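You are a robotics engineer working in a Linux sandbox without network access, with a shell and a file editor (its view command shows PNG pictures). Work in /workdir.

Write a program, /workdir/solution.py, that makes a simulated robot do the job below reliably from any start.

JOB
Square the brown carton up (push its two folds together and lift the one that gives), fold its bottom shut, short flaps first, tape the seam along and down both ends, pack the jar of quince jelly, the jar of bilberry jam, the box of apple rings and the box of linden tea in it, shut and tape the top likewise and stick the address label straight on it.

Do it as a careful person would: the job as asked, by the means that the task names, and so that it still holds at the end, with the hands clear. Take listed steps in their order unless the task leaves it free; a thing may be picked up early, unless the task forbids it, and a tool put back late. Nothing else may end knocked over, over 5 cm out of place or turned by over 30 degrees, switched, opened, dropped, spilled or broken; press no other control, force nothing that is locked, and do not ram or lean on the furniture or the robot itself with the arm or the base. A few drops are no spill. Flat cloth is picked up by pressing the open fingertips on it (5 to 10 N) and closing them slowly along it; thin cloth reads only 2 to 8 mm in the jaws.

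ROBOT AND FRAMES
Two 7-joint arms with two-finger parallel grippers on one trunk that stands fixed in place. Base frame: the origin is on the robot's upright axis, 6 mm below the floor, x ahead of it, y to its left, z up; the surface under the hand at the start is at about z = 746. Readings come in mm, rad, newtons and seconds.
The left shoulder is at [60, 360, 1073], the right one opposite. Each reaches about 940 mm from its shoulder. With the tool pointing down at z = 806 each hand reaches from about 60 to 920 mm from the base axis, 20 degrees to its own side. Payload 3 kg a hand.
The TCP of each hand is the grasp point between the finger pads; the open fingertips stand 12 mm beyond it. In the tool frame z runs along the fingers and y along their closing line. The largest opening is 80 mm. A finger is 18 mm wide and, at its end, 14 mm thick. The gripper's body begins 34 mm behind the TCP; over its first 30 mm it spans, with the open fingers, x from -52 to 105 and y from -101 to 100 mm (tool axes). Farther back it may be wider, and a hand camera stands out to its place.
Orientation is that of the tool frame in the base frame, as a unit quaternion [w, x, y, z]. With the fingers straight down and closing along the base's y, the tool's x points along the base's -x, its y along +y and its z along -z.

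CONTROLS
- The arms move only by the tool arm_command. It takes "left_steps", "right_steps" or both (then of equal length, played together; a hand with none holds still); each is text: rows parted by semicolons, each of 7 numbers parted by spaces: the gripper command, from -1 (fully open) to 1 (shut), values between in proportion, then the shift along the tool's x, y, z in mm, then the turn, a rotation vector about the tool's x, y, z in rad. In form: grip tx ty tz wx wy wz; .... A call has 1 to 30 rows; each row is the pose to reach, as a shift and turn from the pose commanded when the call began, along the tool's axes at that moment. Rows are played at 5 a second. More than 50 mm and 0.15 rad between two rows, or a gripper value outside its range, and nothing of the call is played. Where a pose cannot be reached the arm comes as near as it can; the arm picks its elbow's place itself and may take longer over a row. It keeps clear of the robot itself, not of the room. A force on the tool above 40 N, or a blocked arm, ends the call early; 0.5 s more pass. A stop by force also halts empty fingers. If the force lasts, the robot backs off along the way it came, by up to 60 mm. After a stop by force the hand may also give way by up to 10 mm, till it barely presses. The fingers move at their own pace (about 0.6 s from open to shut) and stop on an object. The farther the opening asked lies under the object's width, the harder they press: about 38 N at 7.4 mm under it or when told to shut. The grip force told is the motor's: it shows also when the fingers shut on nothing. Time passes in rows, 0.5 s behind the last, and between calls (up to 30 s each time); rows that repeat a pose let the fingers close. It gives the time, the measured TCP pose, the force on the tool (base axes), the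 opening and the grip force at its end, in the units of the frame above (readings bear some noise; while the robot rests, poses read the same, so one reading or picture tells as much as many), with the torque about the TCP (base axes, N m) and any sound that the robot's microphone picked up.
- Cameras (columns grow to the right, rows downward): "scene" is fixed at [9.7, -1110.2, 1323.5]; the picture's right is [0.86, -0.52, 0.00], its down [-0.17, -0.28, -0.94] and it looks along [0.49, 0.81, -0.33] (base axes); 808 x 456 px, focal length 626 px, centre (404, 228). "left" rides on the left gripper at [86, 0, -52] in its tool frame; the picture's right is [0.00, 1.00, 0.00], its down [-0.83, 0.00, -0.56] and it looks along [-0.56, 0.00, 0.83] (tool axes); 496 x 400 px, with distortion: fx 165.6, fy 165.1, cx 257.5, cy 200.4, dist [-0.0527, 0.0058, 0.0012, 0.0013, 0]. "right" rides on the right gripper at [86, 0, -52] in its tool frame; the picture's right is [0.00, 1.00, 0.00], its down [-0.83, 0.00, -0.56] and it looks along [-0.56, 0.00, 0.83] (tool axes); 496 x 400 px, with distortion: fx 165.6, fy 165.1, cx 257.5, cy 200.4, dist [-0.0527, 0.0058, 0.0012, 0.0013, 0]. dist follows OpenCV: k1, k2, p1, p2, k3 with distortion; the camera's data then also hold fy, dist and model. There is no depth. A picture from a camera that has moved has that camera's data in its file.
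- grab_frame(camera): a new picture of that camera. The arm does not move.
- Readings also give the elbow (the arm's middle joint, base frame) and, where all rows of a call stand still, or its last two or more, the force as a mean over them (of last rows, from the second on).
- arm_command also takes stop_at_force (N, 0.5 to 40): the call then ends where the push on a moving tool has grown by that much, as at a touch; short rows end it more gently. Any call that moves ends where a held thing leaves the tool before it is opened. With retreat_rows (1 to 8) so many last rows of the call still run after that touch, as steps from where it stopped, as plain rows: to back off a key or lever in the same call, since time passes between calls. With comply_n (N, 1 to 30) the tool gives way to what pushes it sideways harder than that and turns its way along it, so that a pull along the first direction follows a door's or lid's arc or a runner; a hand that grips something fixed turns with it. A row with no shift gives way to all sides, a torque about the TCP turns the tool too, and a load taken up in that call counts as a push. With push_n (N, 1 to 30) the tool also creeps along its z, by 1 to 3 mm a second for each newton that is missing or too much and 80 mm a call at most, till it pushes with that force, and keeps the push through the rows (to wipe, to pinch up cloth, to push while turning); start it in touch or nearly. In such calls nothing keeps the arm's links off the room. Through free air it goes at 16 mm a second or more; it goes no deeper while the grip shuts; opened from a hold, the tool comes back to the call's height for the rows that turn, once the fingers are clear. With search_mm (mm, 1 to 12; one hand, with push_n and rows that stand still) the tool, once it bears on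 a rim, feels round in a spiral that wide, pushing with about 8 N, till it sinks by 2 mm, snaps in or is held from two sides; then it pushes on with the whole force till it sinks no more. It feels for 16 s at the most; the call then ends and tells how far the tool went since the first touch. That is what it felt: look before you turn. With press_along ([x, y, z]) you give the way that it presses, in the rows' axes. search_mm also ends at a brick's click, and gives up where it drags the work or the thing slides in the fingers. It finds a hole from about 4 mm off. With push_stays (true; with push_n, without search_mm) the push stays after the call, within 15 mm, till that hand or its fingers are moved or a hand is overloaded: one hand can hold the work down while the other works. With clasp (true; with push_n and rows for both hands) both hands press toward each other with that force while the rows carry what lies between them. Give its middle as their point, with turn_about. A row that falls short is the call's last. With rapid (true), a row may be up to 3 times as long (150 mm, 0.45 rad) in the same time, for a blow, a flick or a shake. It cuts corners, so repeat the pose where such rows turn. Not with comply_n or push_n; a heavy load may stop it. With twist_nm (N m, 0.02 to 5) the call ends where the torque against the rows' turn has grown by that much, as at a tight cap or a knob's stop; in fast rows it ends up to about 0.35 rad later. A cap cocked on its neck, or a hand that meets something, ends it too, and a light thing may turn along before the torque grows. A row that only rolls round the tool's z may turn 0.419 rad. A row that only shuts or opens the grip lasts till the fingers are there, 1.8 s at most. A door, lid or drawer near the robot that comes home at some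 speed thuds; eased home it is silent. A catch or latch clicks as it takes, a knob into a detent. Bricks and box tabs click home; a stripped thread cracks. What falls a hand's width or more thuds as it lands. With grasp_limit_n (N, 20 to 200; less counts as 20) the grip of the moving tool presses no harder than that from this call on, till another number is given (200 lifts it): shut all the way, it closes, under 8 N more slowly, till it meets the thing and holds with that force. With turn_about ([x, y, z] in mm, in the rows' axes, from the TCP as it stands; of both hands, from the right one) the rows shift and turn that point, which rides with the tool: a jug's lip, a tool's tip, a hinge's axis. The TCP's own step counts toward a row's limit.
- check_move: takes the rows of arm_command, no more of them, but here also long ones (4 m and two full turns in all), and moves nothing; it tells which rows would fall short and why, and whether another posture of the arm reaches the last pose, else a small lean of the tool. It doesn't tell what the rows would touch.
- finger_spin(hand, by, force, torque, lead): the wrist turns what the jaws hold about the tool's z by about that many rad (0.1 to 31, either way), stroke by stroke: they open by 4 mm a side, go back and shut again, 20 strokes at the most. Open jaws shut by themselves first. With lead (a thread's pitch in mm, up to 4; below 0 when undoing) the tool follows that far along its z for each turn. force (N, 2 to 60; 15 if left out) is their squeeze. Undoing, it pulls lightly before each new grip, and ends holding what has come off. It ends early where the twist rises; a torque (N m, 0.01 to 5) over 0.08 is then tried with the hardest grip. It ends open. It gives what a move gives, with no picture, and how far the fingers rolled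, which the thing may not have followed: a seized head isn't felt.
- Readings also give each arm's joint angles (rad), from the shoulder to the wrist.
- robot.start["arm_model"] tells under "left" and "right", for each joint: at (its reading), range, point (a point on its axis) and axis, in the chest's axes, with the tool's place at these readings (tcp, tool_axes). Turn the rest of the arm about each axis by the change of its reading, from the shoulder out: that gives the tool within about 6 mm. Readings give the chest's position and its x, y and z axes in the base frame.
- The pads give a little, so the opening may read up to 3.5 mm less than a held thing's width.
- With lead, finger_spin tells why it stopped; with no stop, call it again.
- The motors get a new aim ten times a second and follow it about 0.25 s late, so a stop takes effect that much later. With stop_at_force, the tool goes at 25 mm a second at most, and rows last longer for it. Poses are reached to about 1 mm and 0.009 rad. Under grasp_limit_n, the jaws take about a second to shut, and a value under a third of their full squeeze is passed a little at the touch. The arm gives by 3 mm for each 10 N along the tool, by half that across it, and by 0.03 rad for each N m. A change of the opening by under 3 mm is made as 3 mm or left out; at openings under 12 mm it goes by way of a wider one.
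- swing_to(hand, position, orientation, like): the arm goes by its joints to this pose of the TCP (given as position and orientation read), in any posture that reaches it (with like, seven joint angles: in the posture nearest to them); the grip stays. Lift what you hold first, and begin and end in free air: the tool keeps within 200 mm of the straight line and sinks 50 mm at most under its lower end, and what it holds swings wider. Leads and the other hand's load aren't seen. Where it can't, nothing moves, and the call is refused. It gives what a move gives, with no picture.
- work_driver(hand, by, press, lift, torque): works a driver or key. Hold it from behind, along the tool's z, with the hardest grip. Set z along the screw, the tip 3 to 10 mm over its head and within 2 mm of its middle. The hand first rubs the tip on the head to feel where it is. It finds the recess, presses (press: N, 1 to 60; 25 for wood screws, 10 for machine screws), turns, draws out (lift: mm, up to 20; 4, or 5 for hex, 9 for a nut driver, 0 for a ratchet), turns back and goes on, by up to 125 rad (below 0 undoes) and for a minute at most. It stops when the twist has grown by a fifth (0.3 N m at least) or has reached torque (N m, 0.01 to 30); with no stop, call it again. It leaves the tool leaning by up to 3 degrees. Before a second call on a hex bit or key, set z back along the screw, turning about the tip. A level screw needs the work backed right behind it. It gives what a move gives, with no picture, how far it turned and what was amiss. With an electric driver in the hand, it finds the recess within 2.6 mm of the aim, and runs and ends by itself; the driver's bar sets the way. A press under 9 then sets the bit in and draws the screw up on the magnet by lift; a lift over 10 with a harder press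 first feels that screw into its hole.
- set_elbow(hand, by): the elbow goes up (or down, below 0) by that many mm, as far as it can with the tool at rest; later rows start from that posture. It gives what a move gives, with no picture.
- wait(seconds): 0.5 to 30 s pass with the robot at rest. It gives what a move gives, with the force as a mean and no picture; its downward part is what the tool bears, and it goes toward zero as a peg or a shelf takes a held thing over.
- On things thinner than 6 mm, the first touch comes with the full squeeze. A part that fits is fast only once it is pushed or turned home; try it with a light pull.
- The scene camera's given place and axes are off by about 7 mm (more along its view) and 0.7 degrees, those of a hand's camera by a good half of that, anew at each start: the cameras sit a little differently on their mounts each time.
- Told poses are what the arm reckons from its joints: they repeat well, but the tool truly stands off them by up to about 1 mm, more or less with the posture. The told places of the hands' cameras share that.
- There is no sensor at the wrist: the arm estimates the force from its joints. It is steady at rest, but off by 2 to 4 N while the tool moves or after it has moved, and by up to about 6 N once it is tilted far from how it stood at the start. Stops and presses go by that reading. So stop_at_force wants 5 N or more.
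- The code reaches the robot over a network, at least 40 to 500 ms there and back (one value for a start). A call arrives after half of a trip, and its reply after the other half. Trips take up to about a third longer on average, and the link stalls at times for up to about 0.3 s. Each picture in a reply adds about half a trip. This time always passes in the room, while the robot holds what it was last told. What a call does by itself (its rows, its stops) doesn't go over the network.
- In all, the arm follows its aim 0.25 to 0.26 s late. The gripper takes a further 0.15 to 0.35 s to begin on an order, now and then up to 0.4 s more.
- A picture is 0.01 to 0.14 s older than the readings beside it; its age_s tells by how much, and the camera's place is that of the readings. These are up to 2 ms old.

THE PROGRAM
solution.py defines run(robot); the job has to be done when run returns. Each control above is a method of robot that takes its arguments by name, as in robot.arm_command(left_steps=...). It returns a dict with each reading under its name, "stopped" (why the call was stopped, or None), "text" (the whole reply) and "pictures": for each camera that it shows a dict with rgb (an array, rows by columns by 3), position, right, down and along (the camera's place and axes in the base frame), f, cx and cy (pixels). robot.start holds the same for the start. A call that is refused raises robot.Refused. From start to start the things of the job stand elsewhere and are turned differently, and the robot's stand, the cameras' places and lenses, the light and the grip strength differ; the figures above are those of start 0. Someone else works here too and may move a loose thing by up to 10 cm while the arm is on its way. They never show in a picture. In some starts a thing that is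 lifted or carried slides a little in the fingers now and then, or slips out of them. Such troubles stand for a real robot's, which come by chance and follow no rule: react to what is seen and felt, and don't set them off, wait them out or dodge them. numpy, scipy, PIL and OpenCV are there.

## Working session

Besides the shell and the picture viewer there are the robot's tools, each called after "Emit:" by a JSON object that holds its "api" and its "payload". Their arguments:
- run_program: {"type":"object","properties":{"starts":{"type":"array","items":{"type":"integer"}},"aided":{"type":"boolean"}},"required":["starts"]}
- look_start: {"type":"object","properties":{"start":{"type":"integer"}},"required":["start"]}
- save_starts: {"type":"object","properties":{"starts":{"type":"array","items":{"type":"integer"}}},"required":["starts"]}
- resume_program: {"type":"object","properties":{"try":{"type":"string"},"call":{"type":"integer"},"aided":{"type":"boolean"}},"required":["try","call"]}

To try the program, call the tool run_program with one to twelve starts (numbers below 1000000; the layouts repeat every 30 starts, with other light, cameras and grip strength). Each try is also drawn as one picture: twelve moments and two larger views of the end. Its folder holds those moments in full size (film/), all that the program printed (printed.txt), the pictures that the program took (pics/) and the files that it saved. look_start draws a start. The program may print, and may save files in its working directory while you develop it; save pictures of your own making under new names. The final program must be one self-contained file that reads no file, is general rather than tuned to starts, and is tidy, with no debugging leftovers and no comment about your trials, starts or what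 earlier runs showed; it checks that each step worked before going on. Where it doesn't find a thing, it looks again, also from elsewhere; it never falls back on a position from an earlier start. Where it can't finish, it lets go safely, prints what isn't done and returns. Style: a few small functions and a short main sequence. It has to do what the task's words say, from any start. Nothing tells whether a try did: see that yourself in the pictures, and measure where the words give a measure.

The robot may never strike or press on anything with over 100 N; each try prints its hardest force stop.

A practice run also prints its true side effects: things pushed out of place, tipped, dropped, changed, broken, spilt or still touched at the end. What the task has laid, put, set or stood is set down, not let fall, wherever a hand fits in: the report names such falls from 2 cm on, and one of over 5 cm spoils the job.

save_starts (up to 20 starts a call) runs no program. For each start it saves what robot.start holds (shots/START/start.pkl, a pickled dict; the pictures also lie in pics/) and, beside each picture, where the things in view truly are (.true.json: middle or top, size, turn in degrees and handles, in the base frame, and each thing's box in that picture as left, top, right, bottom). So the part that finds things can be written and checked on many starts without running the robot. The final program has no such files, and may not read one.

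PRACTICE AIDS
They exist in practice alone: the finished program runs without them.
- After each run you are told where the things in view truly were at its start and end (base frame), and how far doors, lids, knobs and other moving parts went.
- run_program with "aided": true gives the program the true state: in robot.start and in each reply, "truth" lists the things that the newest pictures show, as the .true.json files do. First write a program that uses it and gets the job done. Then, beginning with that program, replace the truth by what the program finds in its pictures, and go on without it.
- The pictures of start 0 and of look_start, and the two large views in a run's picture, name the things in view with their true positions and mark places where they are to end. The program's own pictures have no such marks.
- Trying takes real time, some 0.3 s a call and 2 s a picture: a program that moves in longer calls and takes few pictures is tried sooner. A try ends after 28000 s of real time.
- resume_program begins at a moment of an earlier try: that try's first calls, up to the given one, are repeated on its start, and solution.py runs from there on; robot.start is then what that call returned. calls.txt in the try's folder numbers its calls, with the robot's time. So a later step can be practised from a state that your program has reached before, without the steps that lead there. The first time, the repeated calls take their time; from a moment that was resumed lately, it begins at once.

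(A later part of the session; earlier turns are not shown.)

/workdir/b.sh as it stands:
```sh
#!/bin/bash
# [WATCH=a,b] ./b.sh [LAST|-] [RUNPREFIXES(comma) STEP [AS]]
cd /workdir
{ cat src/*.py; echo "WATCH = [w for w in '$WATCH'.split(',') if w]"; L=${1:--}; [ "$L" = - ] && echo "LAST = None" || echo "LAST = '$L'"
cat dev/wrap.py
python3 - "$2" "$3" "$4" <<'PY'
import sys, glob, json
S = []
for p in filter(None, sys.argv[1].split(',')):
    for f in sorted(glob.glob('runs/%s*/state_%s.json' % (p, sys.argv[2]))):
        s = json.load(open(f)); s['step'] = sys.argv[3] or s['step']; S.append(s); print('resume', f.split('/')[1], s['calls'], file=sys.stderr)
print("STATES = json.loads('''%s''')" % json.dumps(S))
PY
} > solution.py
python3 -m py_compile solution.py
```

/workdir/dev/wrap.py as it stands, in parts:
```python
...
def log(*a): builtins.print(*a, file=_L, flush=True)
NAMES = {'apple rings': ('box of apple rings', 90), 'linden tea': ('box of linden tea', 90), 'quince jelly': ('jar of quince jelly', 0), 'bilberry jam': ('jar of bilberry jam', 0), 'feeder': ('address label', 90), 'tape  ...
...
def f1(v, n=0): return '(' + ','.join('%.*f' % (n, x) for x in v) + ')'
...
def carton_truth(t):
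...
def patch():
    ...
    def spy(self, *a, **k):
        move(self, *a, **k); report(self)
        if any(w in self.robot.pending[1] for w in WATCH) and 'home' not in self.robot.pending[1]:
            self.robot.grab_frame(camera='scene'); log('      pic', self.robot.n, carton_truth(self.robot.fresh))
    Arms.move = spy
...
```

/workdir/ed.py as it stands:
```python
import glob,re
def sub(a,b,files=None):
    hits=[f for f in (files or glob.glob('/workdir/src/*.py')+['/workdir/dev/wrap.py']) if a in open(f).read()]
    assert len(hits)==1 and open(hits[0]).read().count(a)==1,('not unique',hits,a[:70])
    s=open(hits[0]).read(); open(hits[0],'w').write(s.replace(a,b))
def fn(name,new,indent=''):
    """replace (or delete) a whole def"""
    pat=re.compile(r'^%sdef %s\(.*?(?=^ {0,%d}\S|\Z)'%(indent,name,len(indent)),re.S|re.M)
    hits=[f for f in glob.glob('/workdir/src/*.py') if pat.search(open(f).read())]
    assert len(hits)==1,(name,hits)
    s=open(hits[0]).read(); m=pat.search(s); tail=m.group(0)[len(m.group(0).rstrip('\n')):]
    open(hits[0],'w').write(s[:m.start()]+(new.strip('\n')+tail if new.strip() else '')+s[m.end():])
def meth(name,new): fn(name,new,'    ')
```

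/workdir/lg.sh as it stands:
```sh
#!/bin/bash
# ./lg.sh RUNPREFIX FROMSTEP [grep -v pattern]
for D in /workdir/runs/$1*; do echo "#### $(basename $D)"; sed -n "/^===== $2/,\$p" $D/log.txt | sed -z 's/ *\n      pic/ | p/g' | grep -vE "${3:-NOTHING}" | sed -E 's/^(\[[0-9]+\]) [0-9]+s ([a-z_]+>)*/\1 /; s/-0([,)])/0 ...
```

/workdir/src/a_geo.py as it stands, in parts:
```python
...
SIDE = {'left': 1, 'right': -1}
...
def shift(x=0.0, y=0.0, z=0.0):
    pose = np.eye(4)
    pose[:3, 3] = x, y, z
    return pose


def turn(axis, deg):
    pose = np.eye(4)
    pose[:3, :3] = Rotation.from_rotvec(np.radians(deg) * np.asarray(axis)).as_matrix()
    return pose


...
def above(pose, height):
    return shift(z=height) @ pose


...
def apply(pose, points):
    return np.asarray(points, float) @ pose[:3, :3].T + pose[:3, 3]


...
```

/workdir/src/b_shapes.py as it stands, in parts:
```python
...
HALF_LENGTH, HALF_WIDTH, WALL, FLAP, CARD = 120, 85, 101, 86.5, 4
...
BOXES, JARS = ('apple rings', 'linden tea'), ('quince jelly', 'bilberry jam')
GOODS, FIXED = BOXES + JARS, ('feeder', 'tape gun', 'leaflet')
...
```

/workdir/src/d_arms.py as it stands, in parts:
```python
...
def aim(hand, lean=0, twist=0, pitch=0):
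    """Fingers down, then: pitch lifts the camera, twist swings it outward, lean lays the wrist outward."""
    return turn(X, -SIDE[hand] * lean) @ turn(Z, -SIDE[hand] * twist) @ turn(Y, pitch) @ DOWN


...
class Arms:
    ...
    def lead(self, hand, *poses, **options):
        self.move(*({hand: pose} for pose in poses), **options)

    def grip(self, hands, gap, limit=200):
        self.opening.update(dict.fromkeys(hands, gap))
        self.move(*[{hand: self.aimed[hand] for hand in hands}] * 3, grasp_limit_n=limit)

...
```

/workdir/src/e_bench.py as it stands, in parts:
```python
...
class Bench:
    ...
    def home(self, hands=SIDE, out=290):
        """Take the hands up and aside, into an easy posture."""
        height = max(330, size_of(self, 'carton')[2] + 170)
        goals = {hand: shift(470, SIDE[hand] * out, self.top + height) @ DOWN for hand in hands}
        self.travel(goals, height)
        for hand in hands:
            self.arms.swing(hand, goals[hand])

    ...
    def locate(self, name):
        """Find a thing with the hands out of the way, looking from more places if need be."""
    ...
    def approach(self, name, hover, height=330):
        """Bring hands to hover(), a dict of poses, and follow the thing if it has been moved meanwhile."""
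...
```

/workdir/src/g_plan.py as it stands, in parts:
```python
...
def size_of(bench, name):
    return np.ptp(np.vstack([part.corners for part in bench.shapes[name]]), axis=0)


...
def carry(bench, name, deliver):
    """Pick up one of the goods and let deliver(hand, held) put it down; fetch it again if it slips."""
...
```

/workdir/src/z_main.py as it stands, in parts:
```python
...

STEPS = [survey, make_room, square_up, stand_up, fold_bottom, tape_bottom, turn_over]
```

View /workdir/tmp/m.png

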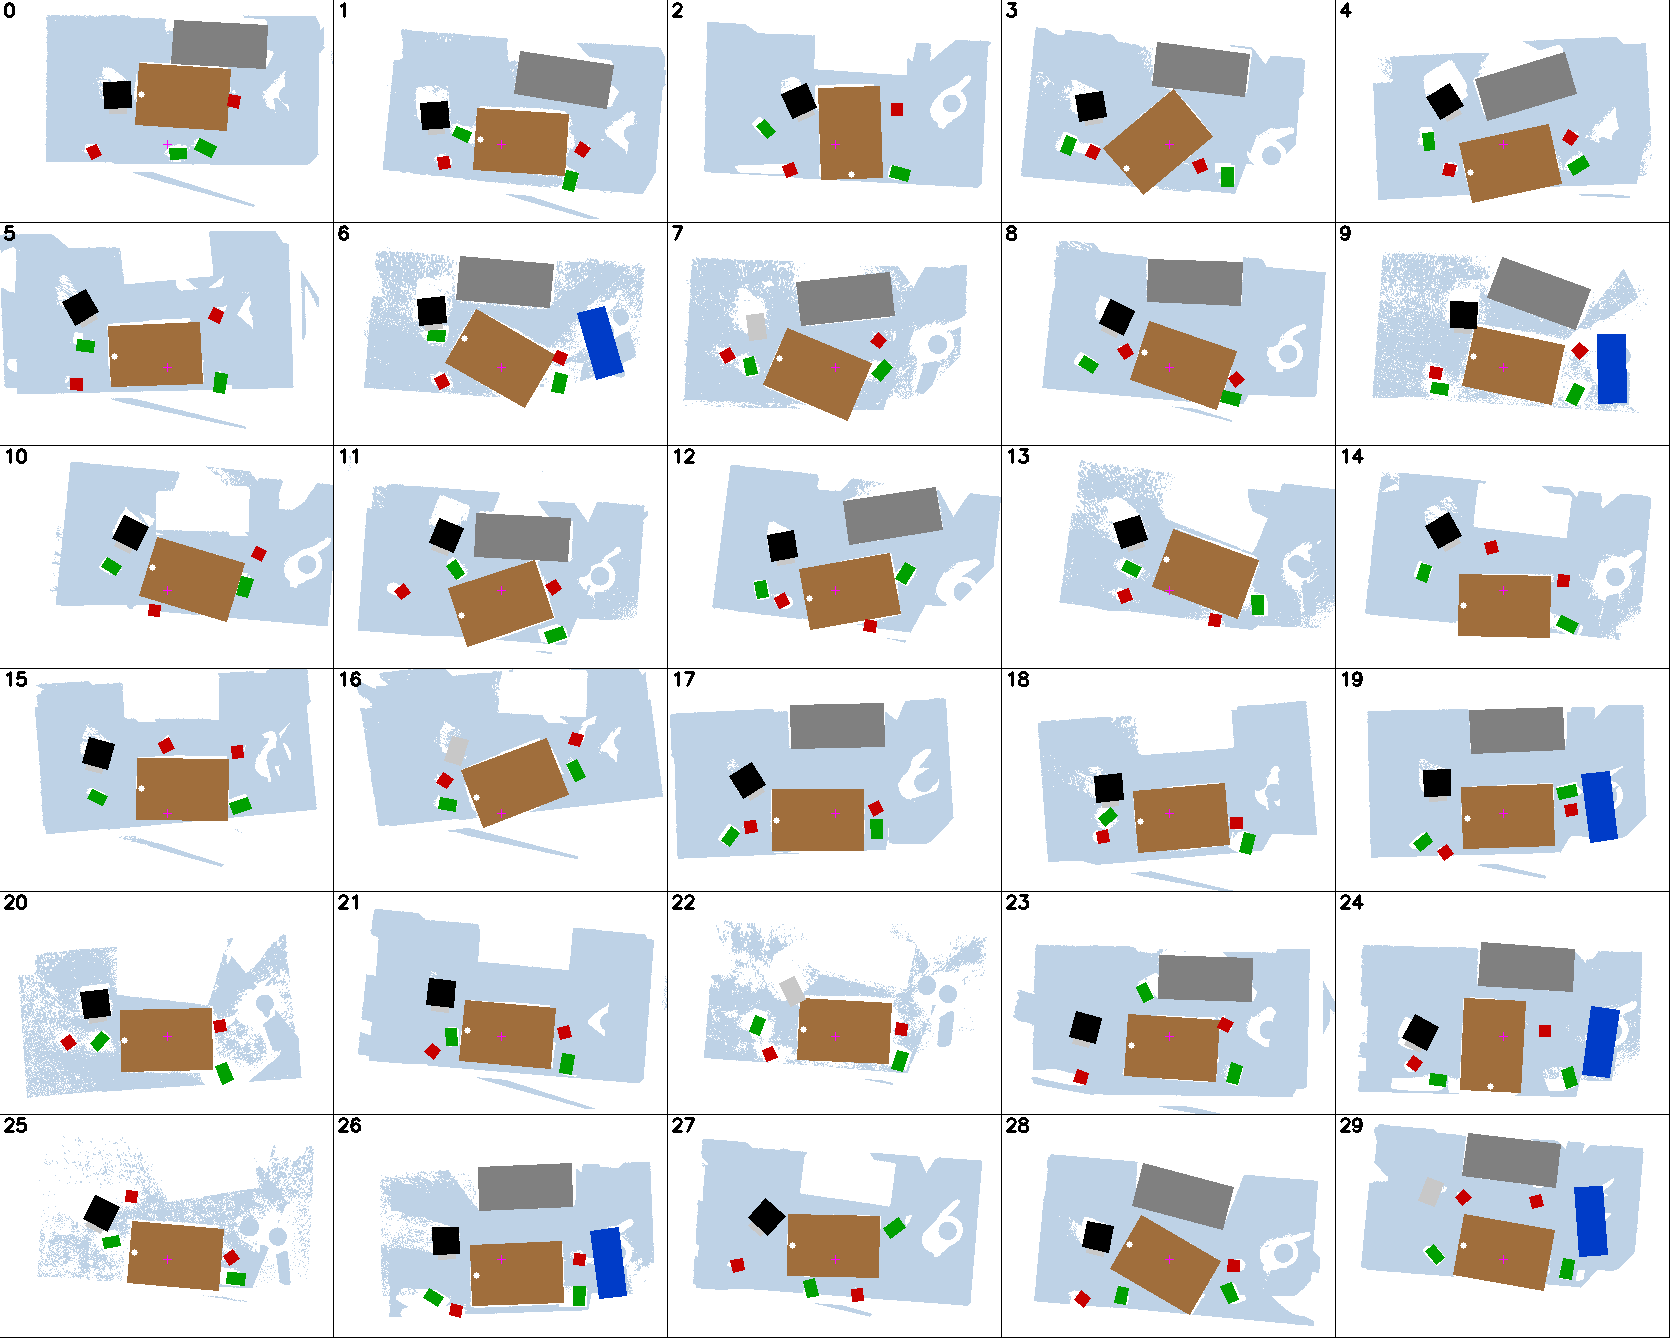

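```bash
cd /workdir && cat > src/j_pack.py <<'EOF'
# ------------------------------------------------------------------ packing


def stow(bench, name, place):
    """Carry one of the goods into the open carton, where place(hand) gives the hand's pose but for its height."""
    arms = bench.arms

    def deliver(hand, held):
        def goal():
            pose = bench.at['carton'] @ place(hand)
            lowest = apply(pose @ held, bench.shapes[name][0].corners)[:, 2].min()
            return above(pose, bench.top + CARD - lowest)
        bench.approach('carton', lambda: {hand: above(goal(), 260)})
        arms.lead(hand, above(goal(), 190), above(goal(), 130), speed=90)
        arms.lead(hand, above(goal(), 4), stop_at_force=15)
        arms.lead(hand, goal(), speed=15)
        arms.grip([hand], arms.gap(hand) + 16)
        arms.lead(hand, above(goal(), 30), speed=50)
        bench.at[name] = goal() @ held
    carry(bench, name, deliver)


def pack_box(bench, name):
    """Set a box down with its edge on the far short flap, and push it on to that end of the carton."""
    arms = bench.arms
    stow(bench, name, lambda hand: shift(26, -24 * SIDE[hand]) @ aim(hand, 13))
    hand = bench.hand_for[name]

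    def reach(along, height, lean):
        return bench.at['carton'] @ shift(26, along * SIDE[hand], height) @ aim(hand, lean)
    clear = size_of(bench, name)[2] + 32
    arms.lead(hand, reach(17, clear, -6), speed=50, spin=20)
    arms.grip([hand], 0)
    arms.lead(hand, reach(17, 44, -6), reach(-13, 44, 0), speed=30)
    for gap in (15, 30, 45):
        arms.grip([hand], gap)
    arms.lead(hand, reach(0, 50, 0), reach(0, 220, 0), speed=90)


def pack_jar(bench, name, twist):
    """Stand a jar between the boxes."""
    stow(bench, name, lambda hand: turn(Z, twist) @ shift(31) @ aim(hand, pitch=-4))
    hand = bench.hand_for[name]
    bench.arms.lead(hand, above(bench.arms.aimed[hand], 140), speed=90)


def pack(bench):
    for name in BOXES[::-1]:
        bench.locate('carton')
        pack_box(bench, name)
    for name, twist in zip(JARS, (0, 180)):
        bench.locate('carton')
        pack_jar(bench, name, twist)
    bench.home()


EOF
python3 - <<'EOF'
from ed import *
sub("tape_bottom, turn_over]","tape_bottom, turn_over, pack, fold_top, tape_top]")
sub("""            self.robot.grab_frame(camera='scene'); log('      pic', self.robot.n, carton_truth(self.robot.fresh))""",
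"""            inside = any(w in self.robot.pending[1] for w in ('pack_', 'deliver'))
            self.robot.grab_frame(camera=self.robot.pending[2][0] if inside else 'scene'); log('      pic', self.robot.n, carton_truth(self.robot.fresh), *(n[:3] + f1([*t['centre'], t['yaw'], t['tilt']]) for n in GOODS for t in [self.robot.fresh.get(NAMES[n][0])] if inside and t and abs(t['centre'][1]) < 150))""")
EOF
WATCH=pack_,deliver ./b.sh - 046_start1 tape_bottom
```

```text
resume 046_start1 166
```

Emit:
{"api": "resume_program", "payload": {"try": "046_start1", "call": 166, "aided": true}}

```text
start 1: the program ran to its end; ended at 829 s after 241 calls; force stops 0; side effects: parcel bilberry is still touched; picture: runs/050_start1/film.png
truly, at the start (base frame, mm): jar of quince jelly middle [420.0, 257.0, 771.0], turned 8.0 degrees; brown carton inside top [475.0, -2.0, 829.0], turned -94.0 degrees; jar of bilberry jam middle [479.0, -364.0, 771.0], turned -35.0 degrees; box of apple rings middle [337.0, -310.0, 760.0], turned -105.0 degrees; box of linden tea middle [548.0, 176.0, 758.0], turned -24.0 degrees; address label middle [606.0, 296.0, 816.0], turned -85.0 degrees; brown carton right wall middle [504.0, -210.0, 745.0], turned to 2.0 degrees (shut 90.0, open 0.0); brown carton back wall middle [507.0, -175.0, 752.0], turned to 178.0 degrees (shut 90.0, open 0.0); brown carton right bottom flap middle [414.0, -204.0, 745.0], turned to -0.0 degrees (shut 90.0, open 0.0); brown carton back bottom flap middle [413.0, -168.0, 752.0], turned to 0.0 degrees (shut 90.0, open 0.0); brown carton right top flap middle [594.0, -217.0, 745.0], turned to -0.0 degrees (shut 90.0, open 0.0); brown carton back top flap middle [600.0, -182.0, 752.0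], turned to 0.0 degrees (shut 90.0, open 0.0); label feeder middle [632.0, 298.0, 778.0], turned -85.0 degrees; brown carton front bottom flap middle [426.0, 1.0, 742.0], turned to 0.0 degrees (shut 90.0, open 0.0); leaflet middle [794.0, -281.0, 873.0], turned -99.0 degrees; brown carton left bottom flap middle [432.0, 36.0, 749.0], turned to 0.0 degrees (shut 90.0, open 0.0)
truly, at the end (base frame, mm): brown carton middle [558.0, -28.0, 793.0], turned -91.0 degrees; jar of quince jelly middle [505.0, -25.0, 775.0], turned 25.0 degrees; brown carton inside top [471.0, -27.0, 748.0], turned -91.0 degrees; jar of bilberry jam middle [471.0, -290.0, 1075.0], turned -56.0 degrees; box of apple rings middle [496.0, 42.0, 768.0], turned -91.0 degrees; box of linden tea middle [496.0, -100.0, 766.0], turned -90.0 degrees; address label middle [606.0, 296.0, 816.0], turned -85.0 degrees; brown carton right top flap middle [470.0, -152.0, 883.0], turned to 0.0 degrees (shut 90.0, open 0.0); brown carton left top flap middle [472.0, 92.0, 883.0], turned to -0.0 degrees (shut 90.0, open 0.0); brown carton right wall middle [470.0, -152.0, 793.0], turned to 87.8 degrees (shut 90.0, open 0.0); brown carton back top flap middle [384.0, -32.0, 887.0], turned to -0.6 degrees (shut 90.0, open 0.0); brown carton front top flap middle [557.0, -28.0, 887.0], turned to 0.5 degrees (shut 90.0, open 0.0); label feeder middle [632.0, 298.0, 778.0], turned -85.0 degrees; brown carton left wall middle [472.0, 92.0, 793.0], turned to 87.8 degrees (shut 90.0, open 0.0); brown carton right bottom flap middle [469.0, -109.0, 746.0], turned to 89.7 degrees (shut 90.0, open 0.0); brown carton back wall middle [384.0, -32.0, 793.0], turned to 92.2 degrees (shut 90.0, open 0.0)
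truly, parts that move: brown carton right wall turns from 90 (shut) to 0 (open) degrees: 2 at the start, 2 to 87.9 on the way, 87.8 at the end; brown carton back wall turns from 90 (shut) to 0 (open) degrees: 178 at the start, 92.1 to 178 on the way, 92.2 at the end; brown carton right bottom flap turns from 90 (shut) to 0 (open) degrees: -0 at the start, -0 to 90 on the way, 89.7 at the end; brown carton back bottom flap turns from 90 (shut) to 0 (open) degrees: 0 at the start, 0 to 90.3 on the way, 90 at the end; brown carton right top flap turns from 90 (shut) to 0 (open) degrees: -0 at the start, -0 to -0 on the way, 0 at the end; brown carton back top flap turns from 90 (shut) to 0 (open) degrees: 0 at the start, -0.6 to 2.1 on the way, -0.6 at the end; brown carton front bottom flap turns from 90 (shut) to 0 (open) degrees: 0 at the start, 0 to 90.3 on the way, 90 at the end; brown carton left bottom flap turns from 90 (shut) to 0 (open) degrees: 0 at the start, 0 to 90 on the way, 89.7 at the end
FAILED pack
```

```bash
cd /workdir && grep -h "^catch" runs/050*/log.txt; ./lg.sh 050 pack 'bear|slide_shut:[0-9]+ [^#]*$|travel[^#]*$|grip:[^#]*$|^gun|take:' | sed 's/ w=88//'
```

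```text
catch 132 [133.   -0.6 -51. ] [-0.38, 0.12, 0.61] 41.6
catch 130 [132.9  -1.3 -50.3] [-0.36, -0.4, 0.63] 41.8
catch 128 [132.9  -1.1 -50.8] [-0.36, -0.66, 0.71] 42.3
#### 050_start1
===== pack call 270 t 588.5
 [275] see carton True (.65) (471.0,-30.3,-0.6) true rb=90 c(471.0,-30.0,793.0) yaw-1
 [278] see linden tea True (.76) (759.3,160.1,6.8) true (758,160,758,7,0)
 [283] see carton True (.51) (470.5,-25.8,0.6) true rb=90 fb=90 c(471.0,-30.0,793.0) yaw-1
[284] deliver:1116 L(497,-50,910) g47 | p 285 rb=90 B c(471.0,-30.0,793.0) yaw-1 lin(495,-52,898,-90,13)
[286] deliver:1117 L(497,-50,784) g47 | p 287 B c(471.0,-30.0,793.0) yaw-1 lin(495,-52,771,-90,13)
[288] deliver:1118 L(497,-50,780) g47 | p 289 B c(471.0,-30.0,793.0) yaw-1 lin(495,-53,768,-90,13)
[292] deliver:1120 L(497,-50,810) g63 | p 293 B c(471.0,-30.0,793.0) yaw-1 lin(495,-54,764,-90,6)
[294] pack_box:1134 L(496,-9,809) g63 | p 295 B c(471.0,-30.0,793.0) yaw-1 lin(495,-54,764,-90,6)
[298] pack_box:1136 L(496,-38,784) g0 | p 299 B c(471.0,-30.0,793.0) yaw-1 lin(496,-76,766,-90,0)
[306] pack_box:1139 L(497,-25,960) g45 | p 307 lb=90 fb=90 c(471.0,-30.0,793.0) yaw-1 lin(496,-100,766,-90,0)
 [312] see carton True (.55) (469.7,-29.3,0.5) true rb=90 c(471.0,-30.0,793.0) yaw-1
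 [315] see apple rings True (.87) (343.9,-640.2,-15.5) true (343,-641,760,-15,0)
 [320] see carton True (.51) (471.6,-33.8,-0.5) true B c(471.0,-30.0,793.0) yaw-1
[321] deliver:1116 R(498,-10,914) g51 | p 322 lb=90 B c(471.0,-30.0,793.0) yaw-1 app(497,-7,900,-91,13) lin(496,-100,766,-90,0)
[323] deliver:1117 R(498,-10,788) g51 | p 324 B c(471.0,-30.0,793.0) yaw-1 app(497,-7,774,-91,13) lin(496,-100,766,-90,0)
[325] deliver:1118 R(498,-10,785) g51 | p 326 B c(471.0,-30.0,793.0) yaw-1 app(497,-7,770,-91,13) lin(496,-100,766,-90,0)
[329] deliver:1120 R(498,-10,815) g67 | p 330 B c(471.0,-30.0,793.0) yaw-1 app(497,-5,767,-91,5) lin(496,-100,766,-90,0)
[331] pack_box:1134 R(498,-51,812) g67 | p 332 B c(471.0,-30.0,793.0) yaw-1 app(497,-5,767,-91,5) lin(496,-100,766,-90,0)
[335] pack_box:1136 R(498,-21,784) g0 | p 336 B c(471.0,-30.0,793.0) yaw-1 app(495,19,768,-90,0) lin(496,-100,766,-90,0)
[343] pack_box:1139 R(497,-34,961) g45 | p 344 rb=90 fb=90 c(471.0,-30.0,793.0) yaw-1 app(496,42,768,-91,0) lin(496,-100,766,-90,0)
 [349] see carton True (.54) (469.5,-29.0,0.3) true rb=90 c(471.0,-30.0,793.0) yaw-1
 [352] see quince jelly True (.72) (499.3,460.2,13.9) true (498,460,772,8,0)
 [357] see carton True (.50) (470.3,-26.0,0.8) true lb=90 fb=90 c(471.0,-30.0,793.0) yaw-1
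[358] deliver:1116 L(502,-26,934) g43 | p 359 lb=90 fb=90 c(471.0,-30.0,793.0) yaw-1 app(496,42,768,-91,0) lin(496,-100,766,-90,0) qui(503,-25,907,25,4)
[360] deliver:1117 L(501,-25,808) g43 | p 361 B c(471.0,-30.0,793.0) yaw-1 app(496,42,768,-91,0) lin(496,-100,766,-90,0) qui(502,-25,782,25,4)
[362] deliver:1118 L(501,-26,803) g43 | p 363 B c(471.0,-30.0,793.0) yaw-1 app(496,42,768,-91,0) lin(496,-100,766,-90,0) qui(502,-25,777,25,4)
[366] deliver:1120 L(501,-25,833) g59 | p 367 B c(471.0,-30.0,793.0) yaw-1 app(496,42,768,-91,0) lin(496,-100,766,-90,0) qui(505,-25,775,25,0)
[368] pack_jar:1146 L(501,-25,974) g59 | p 369 lb=90 fb=90 c(471.0,-30.0,793.0) yaw-1 app(496,42,768,-91,0) lin(496,-100,766,-90,0) qui(505,-25,775,25,0)
 [374] see carton True (.59) (469.5,-28.3,0.9) true rb=90 c(471.0,-30.0,793.0) yaw-1
 [377] see bilberry jam True (.84) (719.2,-620.4,-9.4) true (720,-621,772,-35,0)
 [383] see carton False (.35) (469.5,-28.3,0.9) true B c(471.0,-30.0,793.0) yaw-1
 [388] see carton True (.59) (469.5,-29.3,0.4) true rb=90 c(471.0,-30.0,793.0) yaw-1
 [391] see carton False (.36) (469.5,-29.3,0.4) true rb=90 bb=90 c(471.0,-30.0,793.0) yaw-1
 [396] see carton True (.53) (469.0,-29.2,0.3) true rb=90 c(471.0,-30.0,793.0) yaw-1
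 [399] see carton False (.34) (469.0,-29.2,0.3) true rb=90 bb=90 c(471.0,-30.0,793.0) yaw-1
 [404] see carton True (.57) (469.3,-29.8,0.2) true rb=90 c(471.0,-30.0,793.0) yaw-1
FAILED pack the carton is not where it seems to be
END rb=90 c(471.0,-30.0,793.0) yaw-1
```

```bash
cd /workdir && wc -l src/*.py dev/*.py && cat src/a_geo.py src/b_shapes.py src/c_vision.py
```

```text
    86 src/a_geo.py
    70 src/b_shapes.py
   185 src/c_vision.py
   138 src/d_arms.py
   136 src/e_bench.py
    73 src/f_poses.py
   163 src/g_plan.py
   166 src/h_carton.py
    85 src/i_tape.py
    56 src/j_pack.py
     3 src/z_main.py
    16 dev/e1.py
    34 dev/e10.py
    30 dev/e11.py
    42 dev/e12.py
    29 dev/e13.py
    22 dev/e14.py
    15 dev/e15.py
    20 dev/e16.py
    18 dev/e17.py
    31 dev/e18.py
    22 dev/e19.py
    27 dev/e2.py
    35 dev/e20.py
     9 dev/e21.py
     9 dev/e22.py
    19 dev/e23.py
    18 dev/e3.py
    24 dev/e4.py
    12 dev/e5.py
    19 dev/e6.py
    19 dev/e7.py
    19 dev/e8.py
    24 dev/e9.py
   129 dev/lib0.py
   112 dev/wrap.py
    11 dev/x1.py
  1926 total
"""Erect a flat carton, tape its bottom, pack it, tape its top and label it.

Lengths are in mm, angles in degrees, and poses are 4 x 4 matrices in the base frame.
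"""
import itertools

import cv2
import numpy as np
from numpy.linalg import inv, norm
from scipy.optimize import least_squares
from scipy.spatial import ConvexHull, KDTree
from scipy.spatial.transform import Rotation

# ------------------------------------------------------------------ geometry

X, Y, Z = np.eye(3)
SIDE = {'left': 1, 'right': -1}


def sin(deg):
    return np.sin(np.radians(deg))


def cos(deg):
    return np.cos(np.radians(deg))


def wrap(deg, period=360):
    return (deg + period / 2) % period - period / 2


def shift(x=0.0, y=0.0, z=0.0):
    pose = np.eye(4)
    pose[:3, 3] = x, y, z
    return pose


def turn(axis, deg):
    pose = np.eye(4)
    pose[:3, :3] = Rotation.from_rotvec(np.radians(deg) * np.asarray(axis)).as_matrix()
    return pose


def level(x, y, z, yaw):
    """An upright frame at a point."""
    return shift(x, y, z) @ turn(Z, yaw)


def above(pose, height):
    return shift(z=height) @ pose


def yaw_of(pose):
    return np.degrees(np.arctan2(pose[1, 0], pose[0, 0]))


def apply(pose, points):
    return np.asarray(points, float) @ pose[:3, :3].T + pose[:3, 3]


def step(start, end):
    """The shift and the rotation vector (rad) from one pose to another, in the axes of the first."""
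    change = inv(start) @ end
    return change[:3, 3], Rotation.from_matrix(change[:3, :3]).as_rotvec()


def between(start, end, part):
    move, spin = step(start, end)
    return start @ shift(*move * part) @ turn(spin, np.degrees(part))


def apart(a, b, lever=100):
    """How far two poses differ, with a turn counted at the given lever."""
    move, spin = step(a, b)
    return norm(move) + lever * norm(spin)


def grid(*axes):
    """All combinations of the given coordinates, one point a row."""
    return np.array(list(itertools.product(*axes)), float)


def disc(x, y, radius, *heights):
    return np.array([(x + radius * cos(a), y + radius * sin(a), z) for z in heights for a in range(0, 360, 15)])


# ------------------------------------------------------------------ what things look like

# log(R/G), log(G/B) and log brightness, relative to the gripper's white shell
COLOURS = {'table': (-.21, -.15, -.45), 'card': (.23, .41, -.45), 'gold': (.18, .85, -.3), 'white': (0, .03, .1),
           'green': (-.2, .42, -.35), 'black': (-.05, -.04, -1.3), 'blue': (-.48, -.44, -.6), 'tape': (.42, .74, -.5)}
BROWN = ('card', 'tape')

HALF_LENGTH, HALF_WIDTH, WALL, FLAP, CARD = 120, 85, 101, 86.5, 4
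BOTTOM_RIM, TOP_RIM = FLAP + WALL, CARD + WALL  # heights of the upper hinges, with the bottom up or the top up


class Part:
    """A convex piece of a thing, in a frame that stands on the table."""

    def __init__(self, colours, corners):
        self.colours, self.corners = colours, corners
        self.faces = np.unique(ConvexHull(corners).equations.round(3), axis=0)

    def distance(self, points):
        return (points @ self.faces[:, :3].T + self.faces[:, 3]).max(-1)


def block(colours, depth, width, low, high):
    return Part(colours, grid((-depth / 2, depth / 2), (-width / 2, width / 2), (low, high)))


def jar(lid):
    return [Part((), disc(0, 0, 26, 0, 50)), Part((lid,), disc(0, 0, 22, 52, 62))]


def box(colours, depth, width, height):
    return [block(colours, depth, width, 0, height), block(('white',), .76 * depth, .66 * width, height - 1, height)]


def skewed(part, across, angle):
    """The carton's shape where it stands out of square by an angle."""
    lever = (part.corners - part.corners.mean(0)) @ across
    return [Part(part.colours, part.corners - np.outer(lever, Y) * sin(angle))]


SHAPES = {
    'apple rings': box(('green',), 85, 52, 40),
    'linden tea': box(('gold', 'card'), 75, 48, 36),
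    'quince jelly': jar('gold'),
    'bilberry jam': jar('white'),
    'feeder': [Part(('black',), grid((-33, 85), (-60, 60), (0, 72))), block(('white',), 114, 76, 74, 75)],
    'tape gun': [Part(('blue',), grid((-153, -20), (-27.5, -5.5), (14, 44))), Part(BROWN, disc(38, 9.5, 53, 5, 53)),
                 Part(('blue',), disc(38, 9.5, 37, 53, 55)), Part(('black', *BROWN), disc(142.5, -51.5, 11, 4, 54))],
    'leaflet': [Part(('white',), np.vstack([grid((0, 3), (-210, 210), (0,)), grid((182,), (-210, 210), (265,))]))],
}
FLAT = [Part(BROWN, np.vstack([grid((-134, 134), (202,), (0, 8)), grid((-137, 137), (33, -205.5), (0, 13))]))]
TUBE = [skewed(block(BROWN, 274, 246, 0, 178), Z, angle) for angle in range(0, 16, 3)]
ON_FLAPS = [skewed(block(BROWN, 177, 244, 0, 273), X, angle) for angle in range(0, 16, 3)]
BOTTOM_UP = skewed(block(BROWN, 177, 246, 0, BOTTOM_RIM + 3), X, 2)
TOP_UP = [block(BROWN, 177, 246, 0, TOP_RIM + 3)]
OPEN = [block(BROWN, 177, 246, 0, 191)]
LEAFLET_FOOT = [Part(('white',), grid((0, 30), (-210, 210), (0, 1)))]
FORMS = [TUBE, ON_FLAPS]
BOXES, JARS = ('apple rings', 'linden tea'), ('quince jelly', 'bilberry jam')
GOODS, FIXED = BOXES + JARS, ('feeder', 'tape gun', 'leaflet')


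def hand_parts(gap):
    """The corners of the fingers, the body, the camera and the wrist, in the tool's frame."""
    fingers = [np.vstack([grid((-9, 9), (s * gap / 2, s * (gap / 2 + 14)), (12,)),
                          grid((-11, 11), (s * gap / 2, s * (gap / 2 + 26)), (-14, -34))]) for s in (1, -1)]
    return fingers + [grid((-32, 32), (-101, 101), (-34, -100)), grid((-52, -32), (-35, 35), (-40, -100)),
                      grid((66, 105), (-20, 20), (-34, -72)), grid((-50, 50), (-50, 50), (-100, -260))]


# ------------------------------------------------------------------ pictures

CAMERA = shift(86, 0, -52) @ turn(Y, -34.17) @ turn(Z, 90)


class View:
    """A picture from a hand, with the true place of its camera."""

    def __init__(self, hand, picture, gap, mount):
        self.hand, self.rgb = hand, np.ascontiguousarray(picture['rgb'], np.uint8)
        self.pose = shift(*picture['position'])
        axes = np.column_stack([picture[axis] for axis in ('right', 'down', 'along')])
        self.pose[:3, :3] = Rotation.from_matrix(axes).as_matrix()
        self.pose = self.pose @ mount
        self.lens = np.array([[picture['f'], 0, picture['cx']], [0, picture.get('fy', picture['f']), picture['cy']],
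                              [0, 0, 1]])
        self.dist = np.array(picture.get('dist', np.zeros(5)), float)
        own = np.zeros(self.rgb.shape[:2], np.uint8)
        shell = int(self.pixels(apply(inv(CAMERA), (26, 0, -34)))[1])
        own[shell:] = 1
        for finger in hand_parts(gap)[:2]:
            cv2.fillConvexPoly(own, cv2.convexHull(self.pixels(apply(inv(CAMERA), finger)).astype(np.int32)), 1)
        self.free = 1 - cv2.dilate(own, np.ones((17, 17))).astype(np.float32)
        self.smooth = cv2.GaussianBlur(self.rgb.astype(np.float32), (0, 0), .6) + 2
        red, green, blue = np.log(self.smooth / np.median(self.smooth[-40:, 100:-100], (0, 1))).transpose(2, 0, 1)
        tint = np.dstack([red - green, green - blue, (red + green + blue) / 3])
        self.kind = np.argmin([norm((tint - c) * (1, .7, .15), axis=2) for c in COLOURS.values()], 0)

    def mask(self, colours):
        return np.isin(self.kind, [list(COLOURS).index(c) for c in colours]) * self.free

    def pixels(self, local):
        """Where points given in the camera's frame show; far outside the picture if they don't."""
        k1, k2, p1, p2, k3 = self.dist
        x, y = (local[..., i] / np.maximum(local[..., 2], 1e-3) for i in (0, 1))
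        r2 = x * x + y * y
        gain = 1 + r2 * (k1 + r2 * (k2 + r2 * k3))
        bent = np.stack([x * gain + 2 * p1 * x * y + p2 * (r2 + 2 * x * x),
                         y * gain + 2 * p2 * x * y + p1 * (r2 + 2 * y * y)], -1)
        return np.where(r2[..., None] < 6, bent * self.lens.diagonal()[:2] + self.lens[:2, 2], -99)

    def project(self, points):
        return self.pixels(apply(inv(self.pose), points))

    def features(self):
        """Unit rays to the picture's key points, and their descriptors."""
        grey = cv2.resize(cv2.cvtColor(self.rgb, cv2.COLOR_RGB2GRAY), None, fx=2, fy=2, interpolation=cv2.INTER_CUBIC)
        free = cv2.resize(self.free.astype(np.uint8), grey.shape[::-1])
        keys, words = cv2.SIFT_create(1500, 3, .012, 10, 1.6, True).detectAndCompute(grey, free)
        spots = (np.array([[key.pt] for key in keys]) - .5) / 2
        rays = cv2.undistortPointsIter(spots, self.lens, self.dist, None, None, (3, 50, 1e-9))[:, 0]
        rays = np.column_stack([rays, np.ones(len(rays))])
        return rays / norm(rays, axis=1)[:, None], np.sqrt(words / words.sum(1)[:, None])


def sample(image, pixels):
    return cv2.remap(image, pixels.astype(np.float32), None, cv2.INTER_LINEAR)


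def share(views, colours, points):
    """For a 2-D array of points, the share of the views in which each has one of the colours."""
    hits, seen = 0, 1e-6
    for view in views:
        pixels = view.project(points)
        sight = view.pose[:3, 3] - points
        weight = (300 / norm(sight, axis=-1)) ** 4
        hits = hits + weight * sample(view.mask(colours), pixels)
        seen = seen + weight * sample(view.free, pixels)
    return hits / seen


def matched_rays(views):
    """Pairs of rays to the same spot: both views' numbers and both rays."""
    features = [view.features() for view in views]
    for i, j in itertools.combinations(range(len(views)), 2):
        (rays_i, words_i), (rays_j, words_j) = features[i], features[j]
        other = inv(views[i].pose) @ views[j].pose
        if norm(other[:3, 3]) > 40:
            planes = np.cross(other[:3, 3], rays_i)
            planes /= norm(planes, axis=1)[:, None]
            alike = words_i @ words_j.T * (abs(planes @ other[:3, :3] @ rays_j.T) < .05)
            second, best = np.partition(alike, -2)[:, -2:].T
            mate = alike.argmax(1)
            sure = (alike.argmax(0)[mate] == np.arange(len(mate))) & (best > .92) & (1 - best < .6 * (1 - second))
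            yield from ((i, j, rays_i[k], rays_j[mate[k]]) for k in np.flatnonzero(sure))


def calibrate(views):
    """How each camera sits off its told place: the offsets that make matched rays meet."""
    first, second, rays_a, rays_b = map(np.array, zip(*matched_rays(views)))

    def mounts(offsets):
        return {hand: shift(*o[:3]) @ turn(o[3:], .1) for hand, o in zip(SIDE, offsets.reshape(2, 6))}

    def misses(offsets):
        mount = mounts(offsets)
        poses = np.array([view.pose @ mount[view.hand] for view in views])
        a = np.einsum('nij,nj->ni', poses[first, :3, :3], rays_a)
        b = np.einsum('nij,nj->ni', poses[second, :3, :3], rays_b)
        base = poses[second, :3, 3] - poses[first, :3, 3]
        scale = np.hypot(norm(np.cross(base, a), axis=1), norm(np.cross(base, b), axis=1))
        return np.append(600 * (np.cross(a, b) * base).sum(1) / scale, offsets / 4)

    found = np.zeros(12)
    for scale in (5, 1.5):
        found = least_squares(misses, found, loss='cauchy', f_scale=scale).x
    return mounts(found)


def stencil(parts, index, yaw, cell):
    """A kernel that answers to a part seen from above: its colour inside, other colours around it."""
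    size = int(max(norm(part.corners[:, :2], axis=1).max() for part in parts) / cell) + 6
    inside = np.zeros((2 * size + 1,) * 2, np.uint8)
    for k, part in enumerate(parts[index:]):
        corners = apply(turn(Z, yaw), part.corners)[:, 1::-1] / cell + size
        cv2.fillConvexPoly(inside, cv2.convexHull(corners.round().astype(np.int32)), int(k == 0))
    around = cv2.dilate(inside, np.ones((9, 9))) - cv2.dilate(inside, np.ones((3, 3)))
    return inside / inside.sum() - around / around.sum()


def scan(parts, views, centre, reach, allowed, cell=4):
    """The best rough pose of a shape within reach of a point on the table, and its score (0 to 1)."""
    axes = [np.arange(c - r, c + r, cell) for c, r in zip(centre, reach)]
    floor = np.dstack([*np.meshgrid(*axes, indexing='ij'), np.full([len(axis) for axis in axes], centre[2])])

    def layer(part):
        top = part.corners[:, 2].max()
        heights = (top,) if len(parts) > 1 else (0, min(top, WALL))
        return np.float32(np.min([share(views, part.colours, floor + Z * height) for height in heights], 0))
    layers = {k: layer(part) for k, part in enumerate(parts) if part.colours}
    inside, best = allowed(floor), (-1, None)
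    for yaw in range(-180, 180, 4):
        score = inside * np.mean([cv2.filter2D(layer, -1, stencil(parts, k, yaw, cell), borderType=cv2.BORDER_CONSTANT)
                                  for k, layer in layers.items()], 0)
        if score.max() > best[0]:
            best = score.max(), level(*floor.reshape(-1, 3)[score.argmax()], yaw)
    return best[::-1]


def outline(view, part, pose):
    """Points along a part's outline as the view sees it, their pixels and the outward normals there."""
    local = apply(inv(view.pose) @ pose, part.corners)
    hull = cv2.convexHull((local[:, :2] / np.maximum(local[:, 2:], 1)).astype(np.float32), returnPoints=False)
    ring = part.corners[hull[:, 0]]
    sides = np.roll(ring, -1, 0) - ring
    ends = np.cumsum(norm(sides, axis=1))
    way = np.arange(.5, 80) / 80 * ends[-1]
    side = np.searchsorted(ends, way)
    ahead = sides[side] / norm(sides[side], axis=1)[:, None]
    points = ring[side] + sides[side] - ahead * (ends[side] - way)[:, None]
    pixels = view.project(apply(pose, points))
    normals = (view.project(apply(pose, points + ahead)) - pixels)[:, ::-1] * (1, -1)
    shown = (sample(view.free, pixels[None])[0] > .99) & (local[:, 2].min() > 1)
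    return points[shown], pixels[shown], normals[shown] / norm(normals[shown], axis=1)[:, None]


def edges(view, part, pose, reach):
    """For each outline point: its pixels per unit of x, y, z and yaw, and how far out the part's edge really lies."""
    points, pixels, normals = outline(view, part, pose)
    if not len(points):
        return np.zeros((0, 5))
    offsets = np.arange(-reach - 2.5, reach + 2.6, .25)
    line = pixels[:, None] + offsets[:, None] * normals[:, None]
    rgb, within, free = (sample(image, line) for image in (view.smooth, view.mask(part.colours), view.free))
    strength = norm(rgb[:, 13:-7] - rgb[:, 7:-13], axis=2) * within[:, :-20] * (free - within)[:, 20:]
    strength *= 1 - .4 * (offsets[10:-10] / reach) ** 2
    miss = np.where(strength.max(1) > 5, offsets[10:-10][strength.argmax(1)], np.nan)
    rates = [((view.project(apply(pose @ level(*unit), points)) - pixels) * normals).sum(1) for unit in np.eye(4)]
    return np.column_stack([*rates, miss])


def fit(parts, views, pose, free_height=False):
    """Lay a shape's outline on the edges in the views. Gives the pose and the share of the outline that fits."""
    held = np.diag([.02, .02, .02 if free_height else 1e6, .02])
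    for reach in (12, 8, 5, 5):
        found = np.vstack([edges(view, part, pose, reach) for view in views for part in parts if part.colours])
        rates, miss = np.hsplit(found[np.isfinite(found[:, 4])], [4])
        change = np.zeros((4, 1))
        for slack in np.geomspace(reach / 2, .7, 12):
            weights = 1 / (1 + ((miss - rates @ change) / slack) ** 2) ** 2
            change = np.linalg.solve(rates.T @ (weights * rates) + held, rates.T @ (weights * miss))
        pose = pose @ level(*change[:, 0])
    return pose, np.sum(abs(miss - rates @ change) < 1.5) / max(len(found), 30)
```

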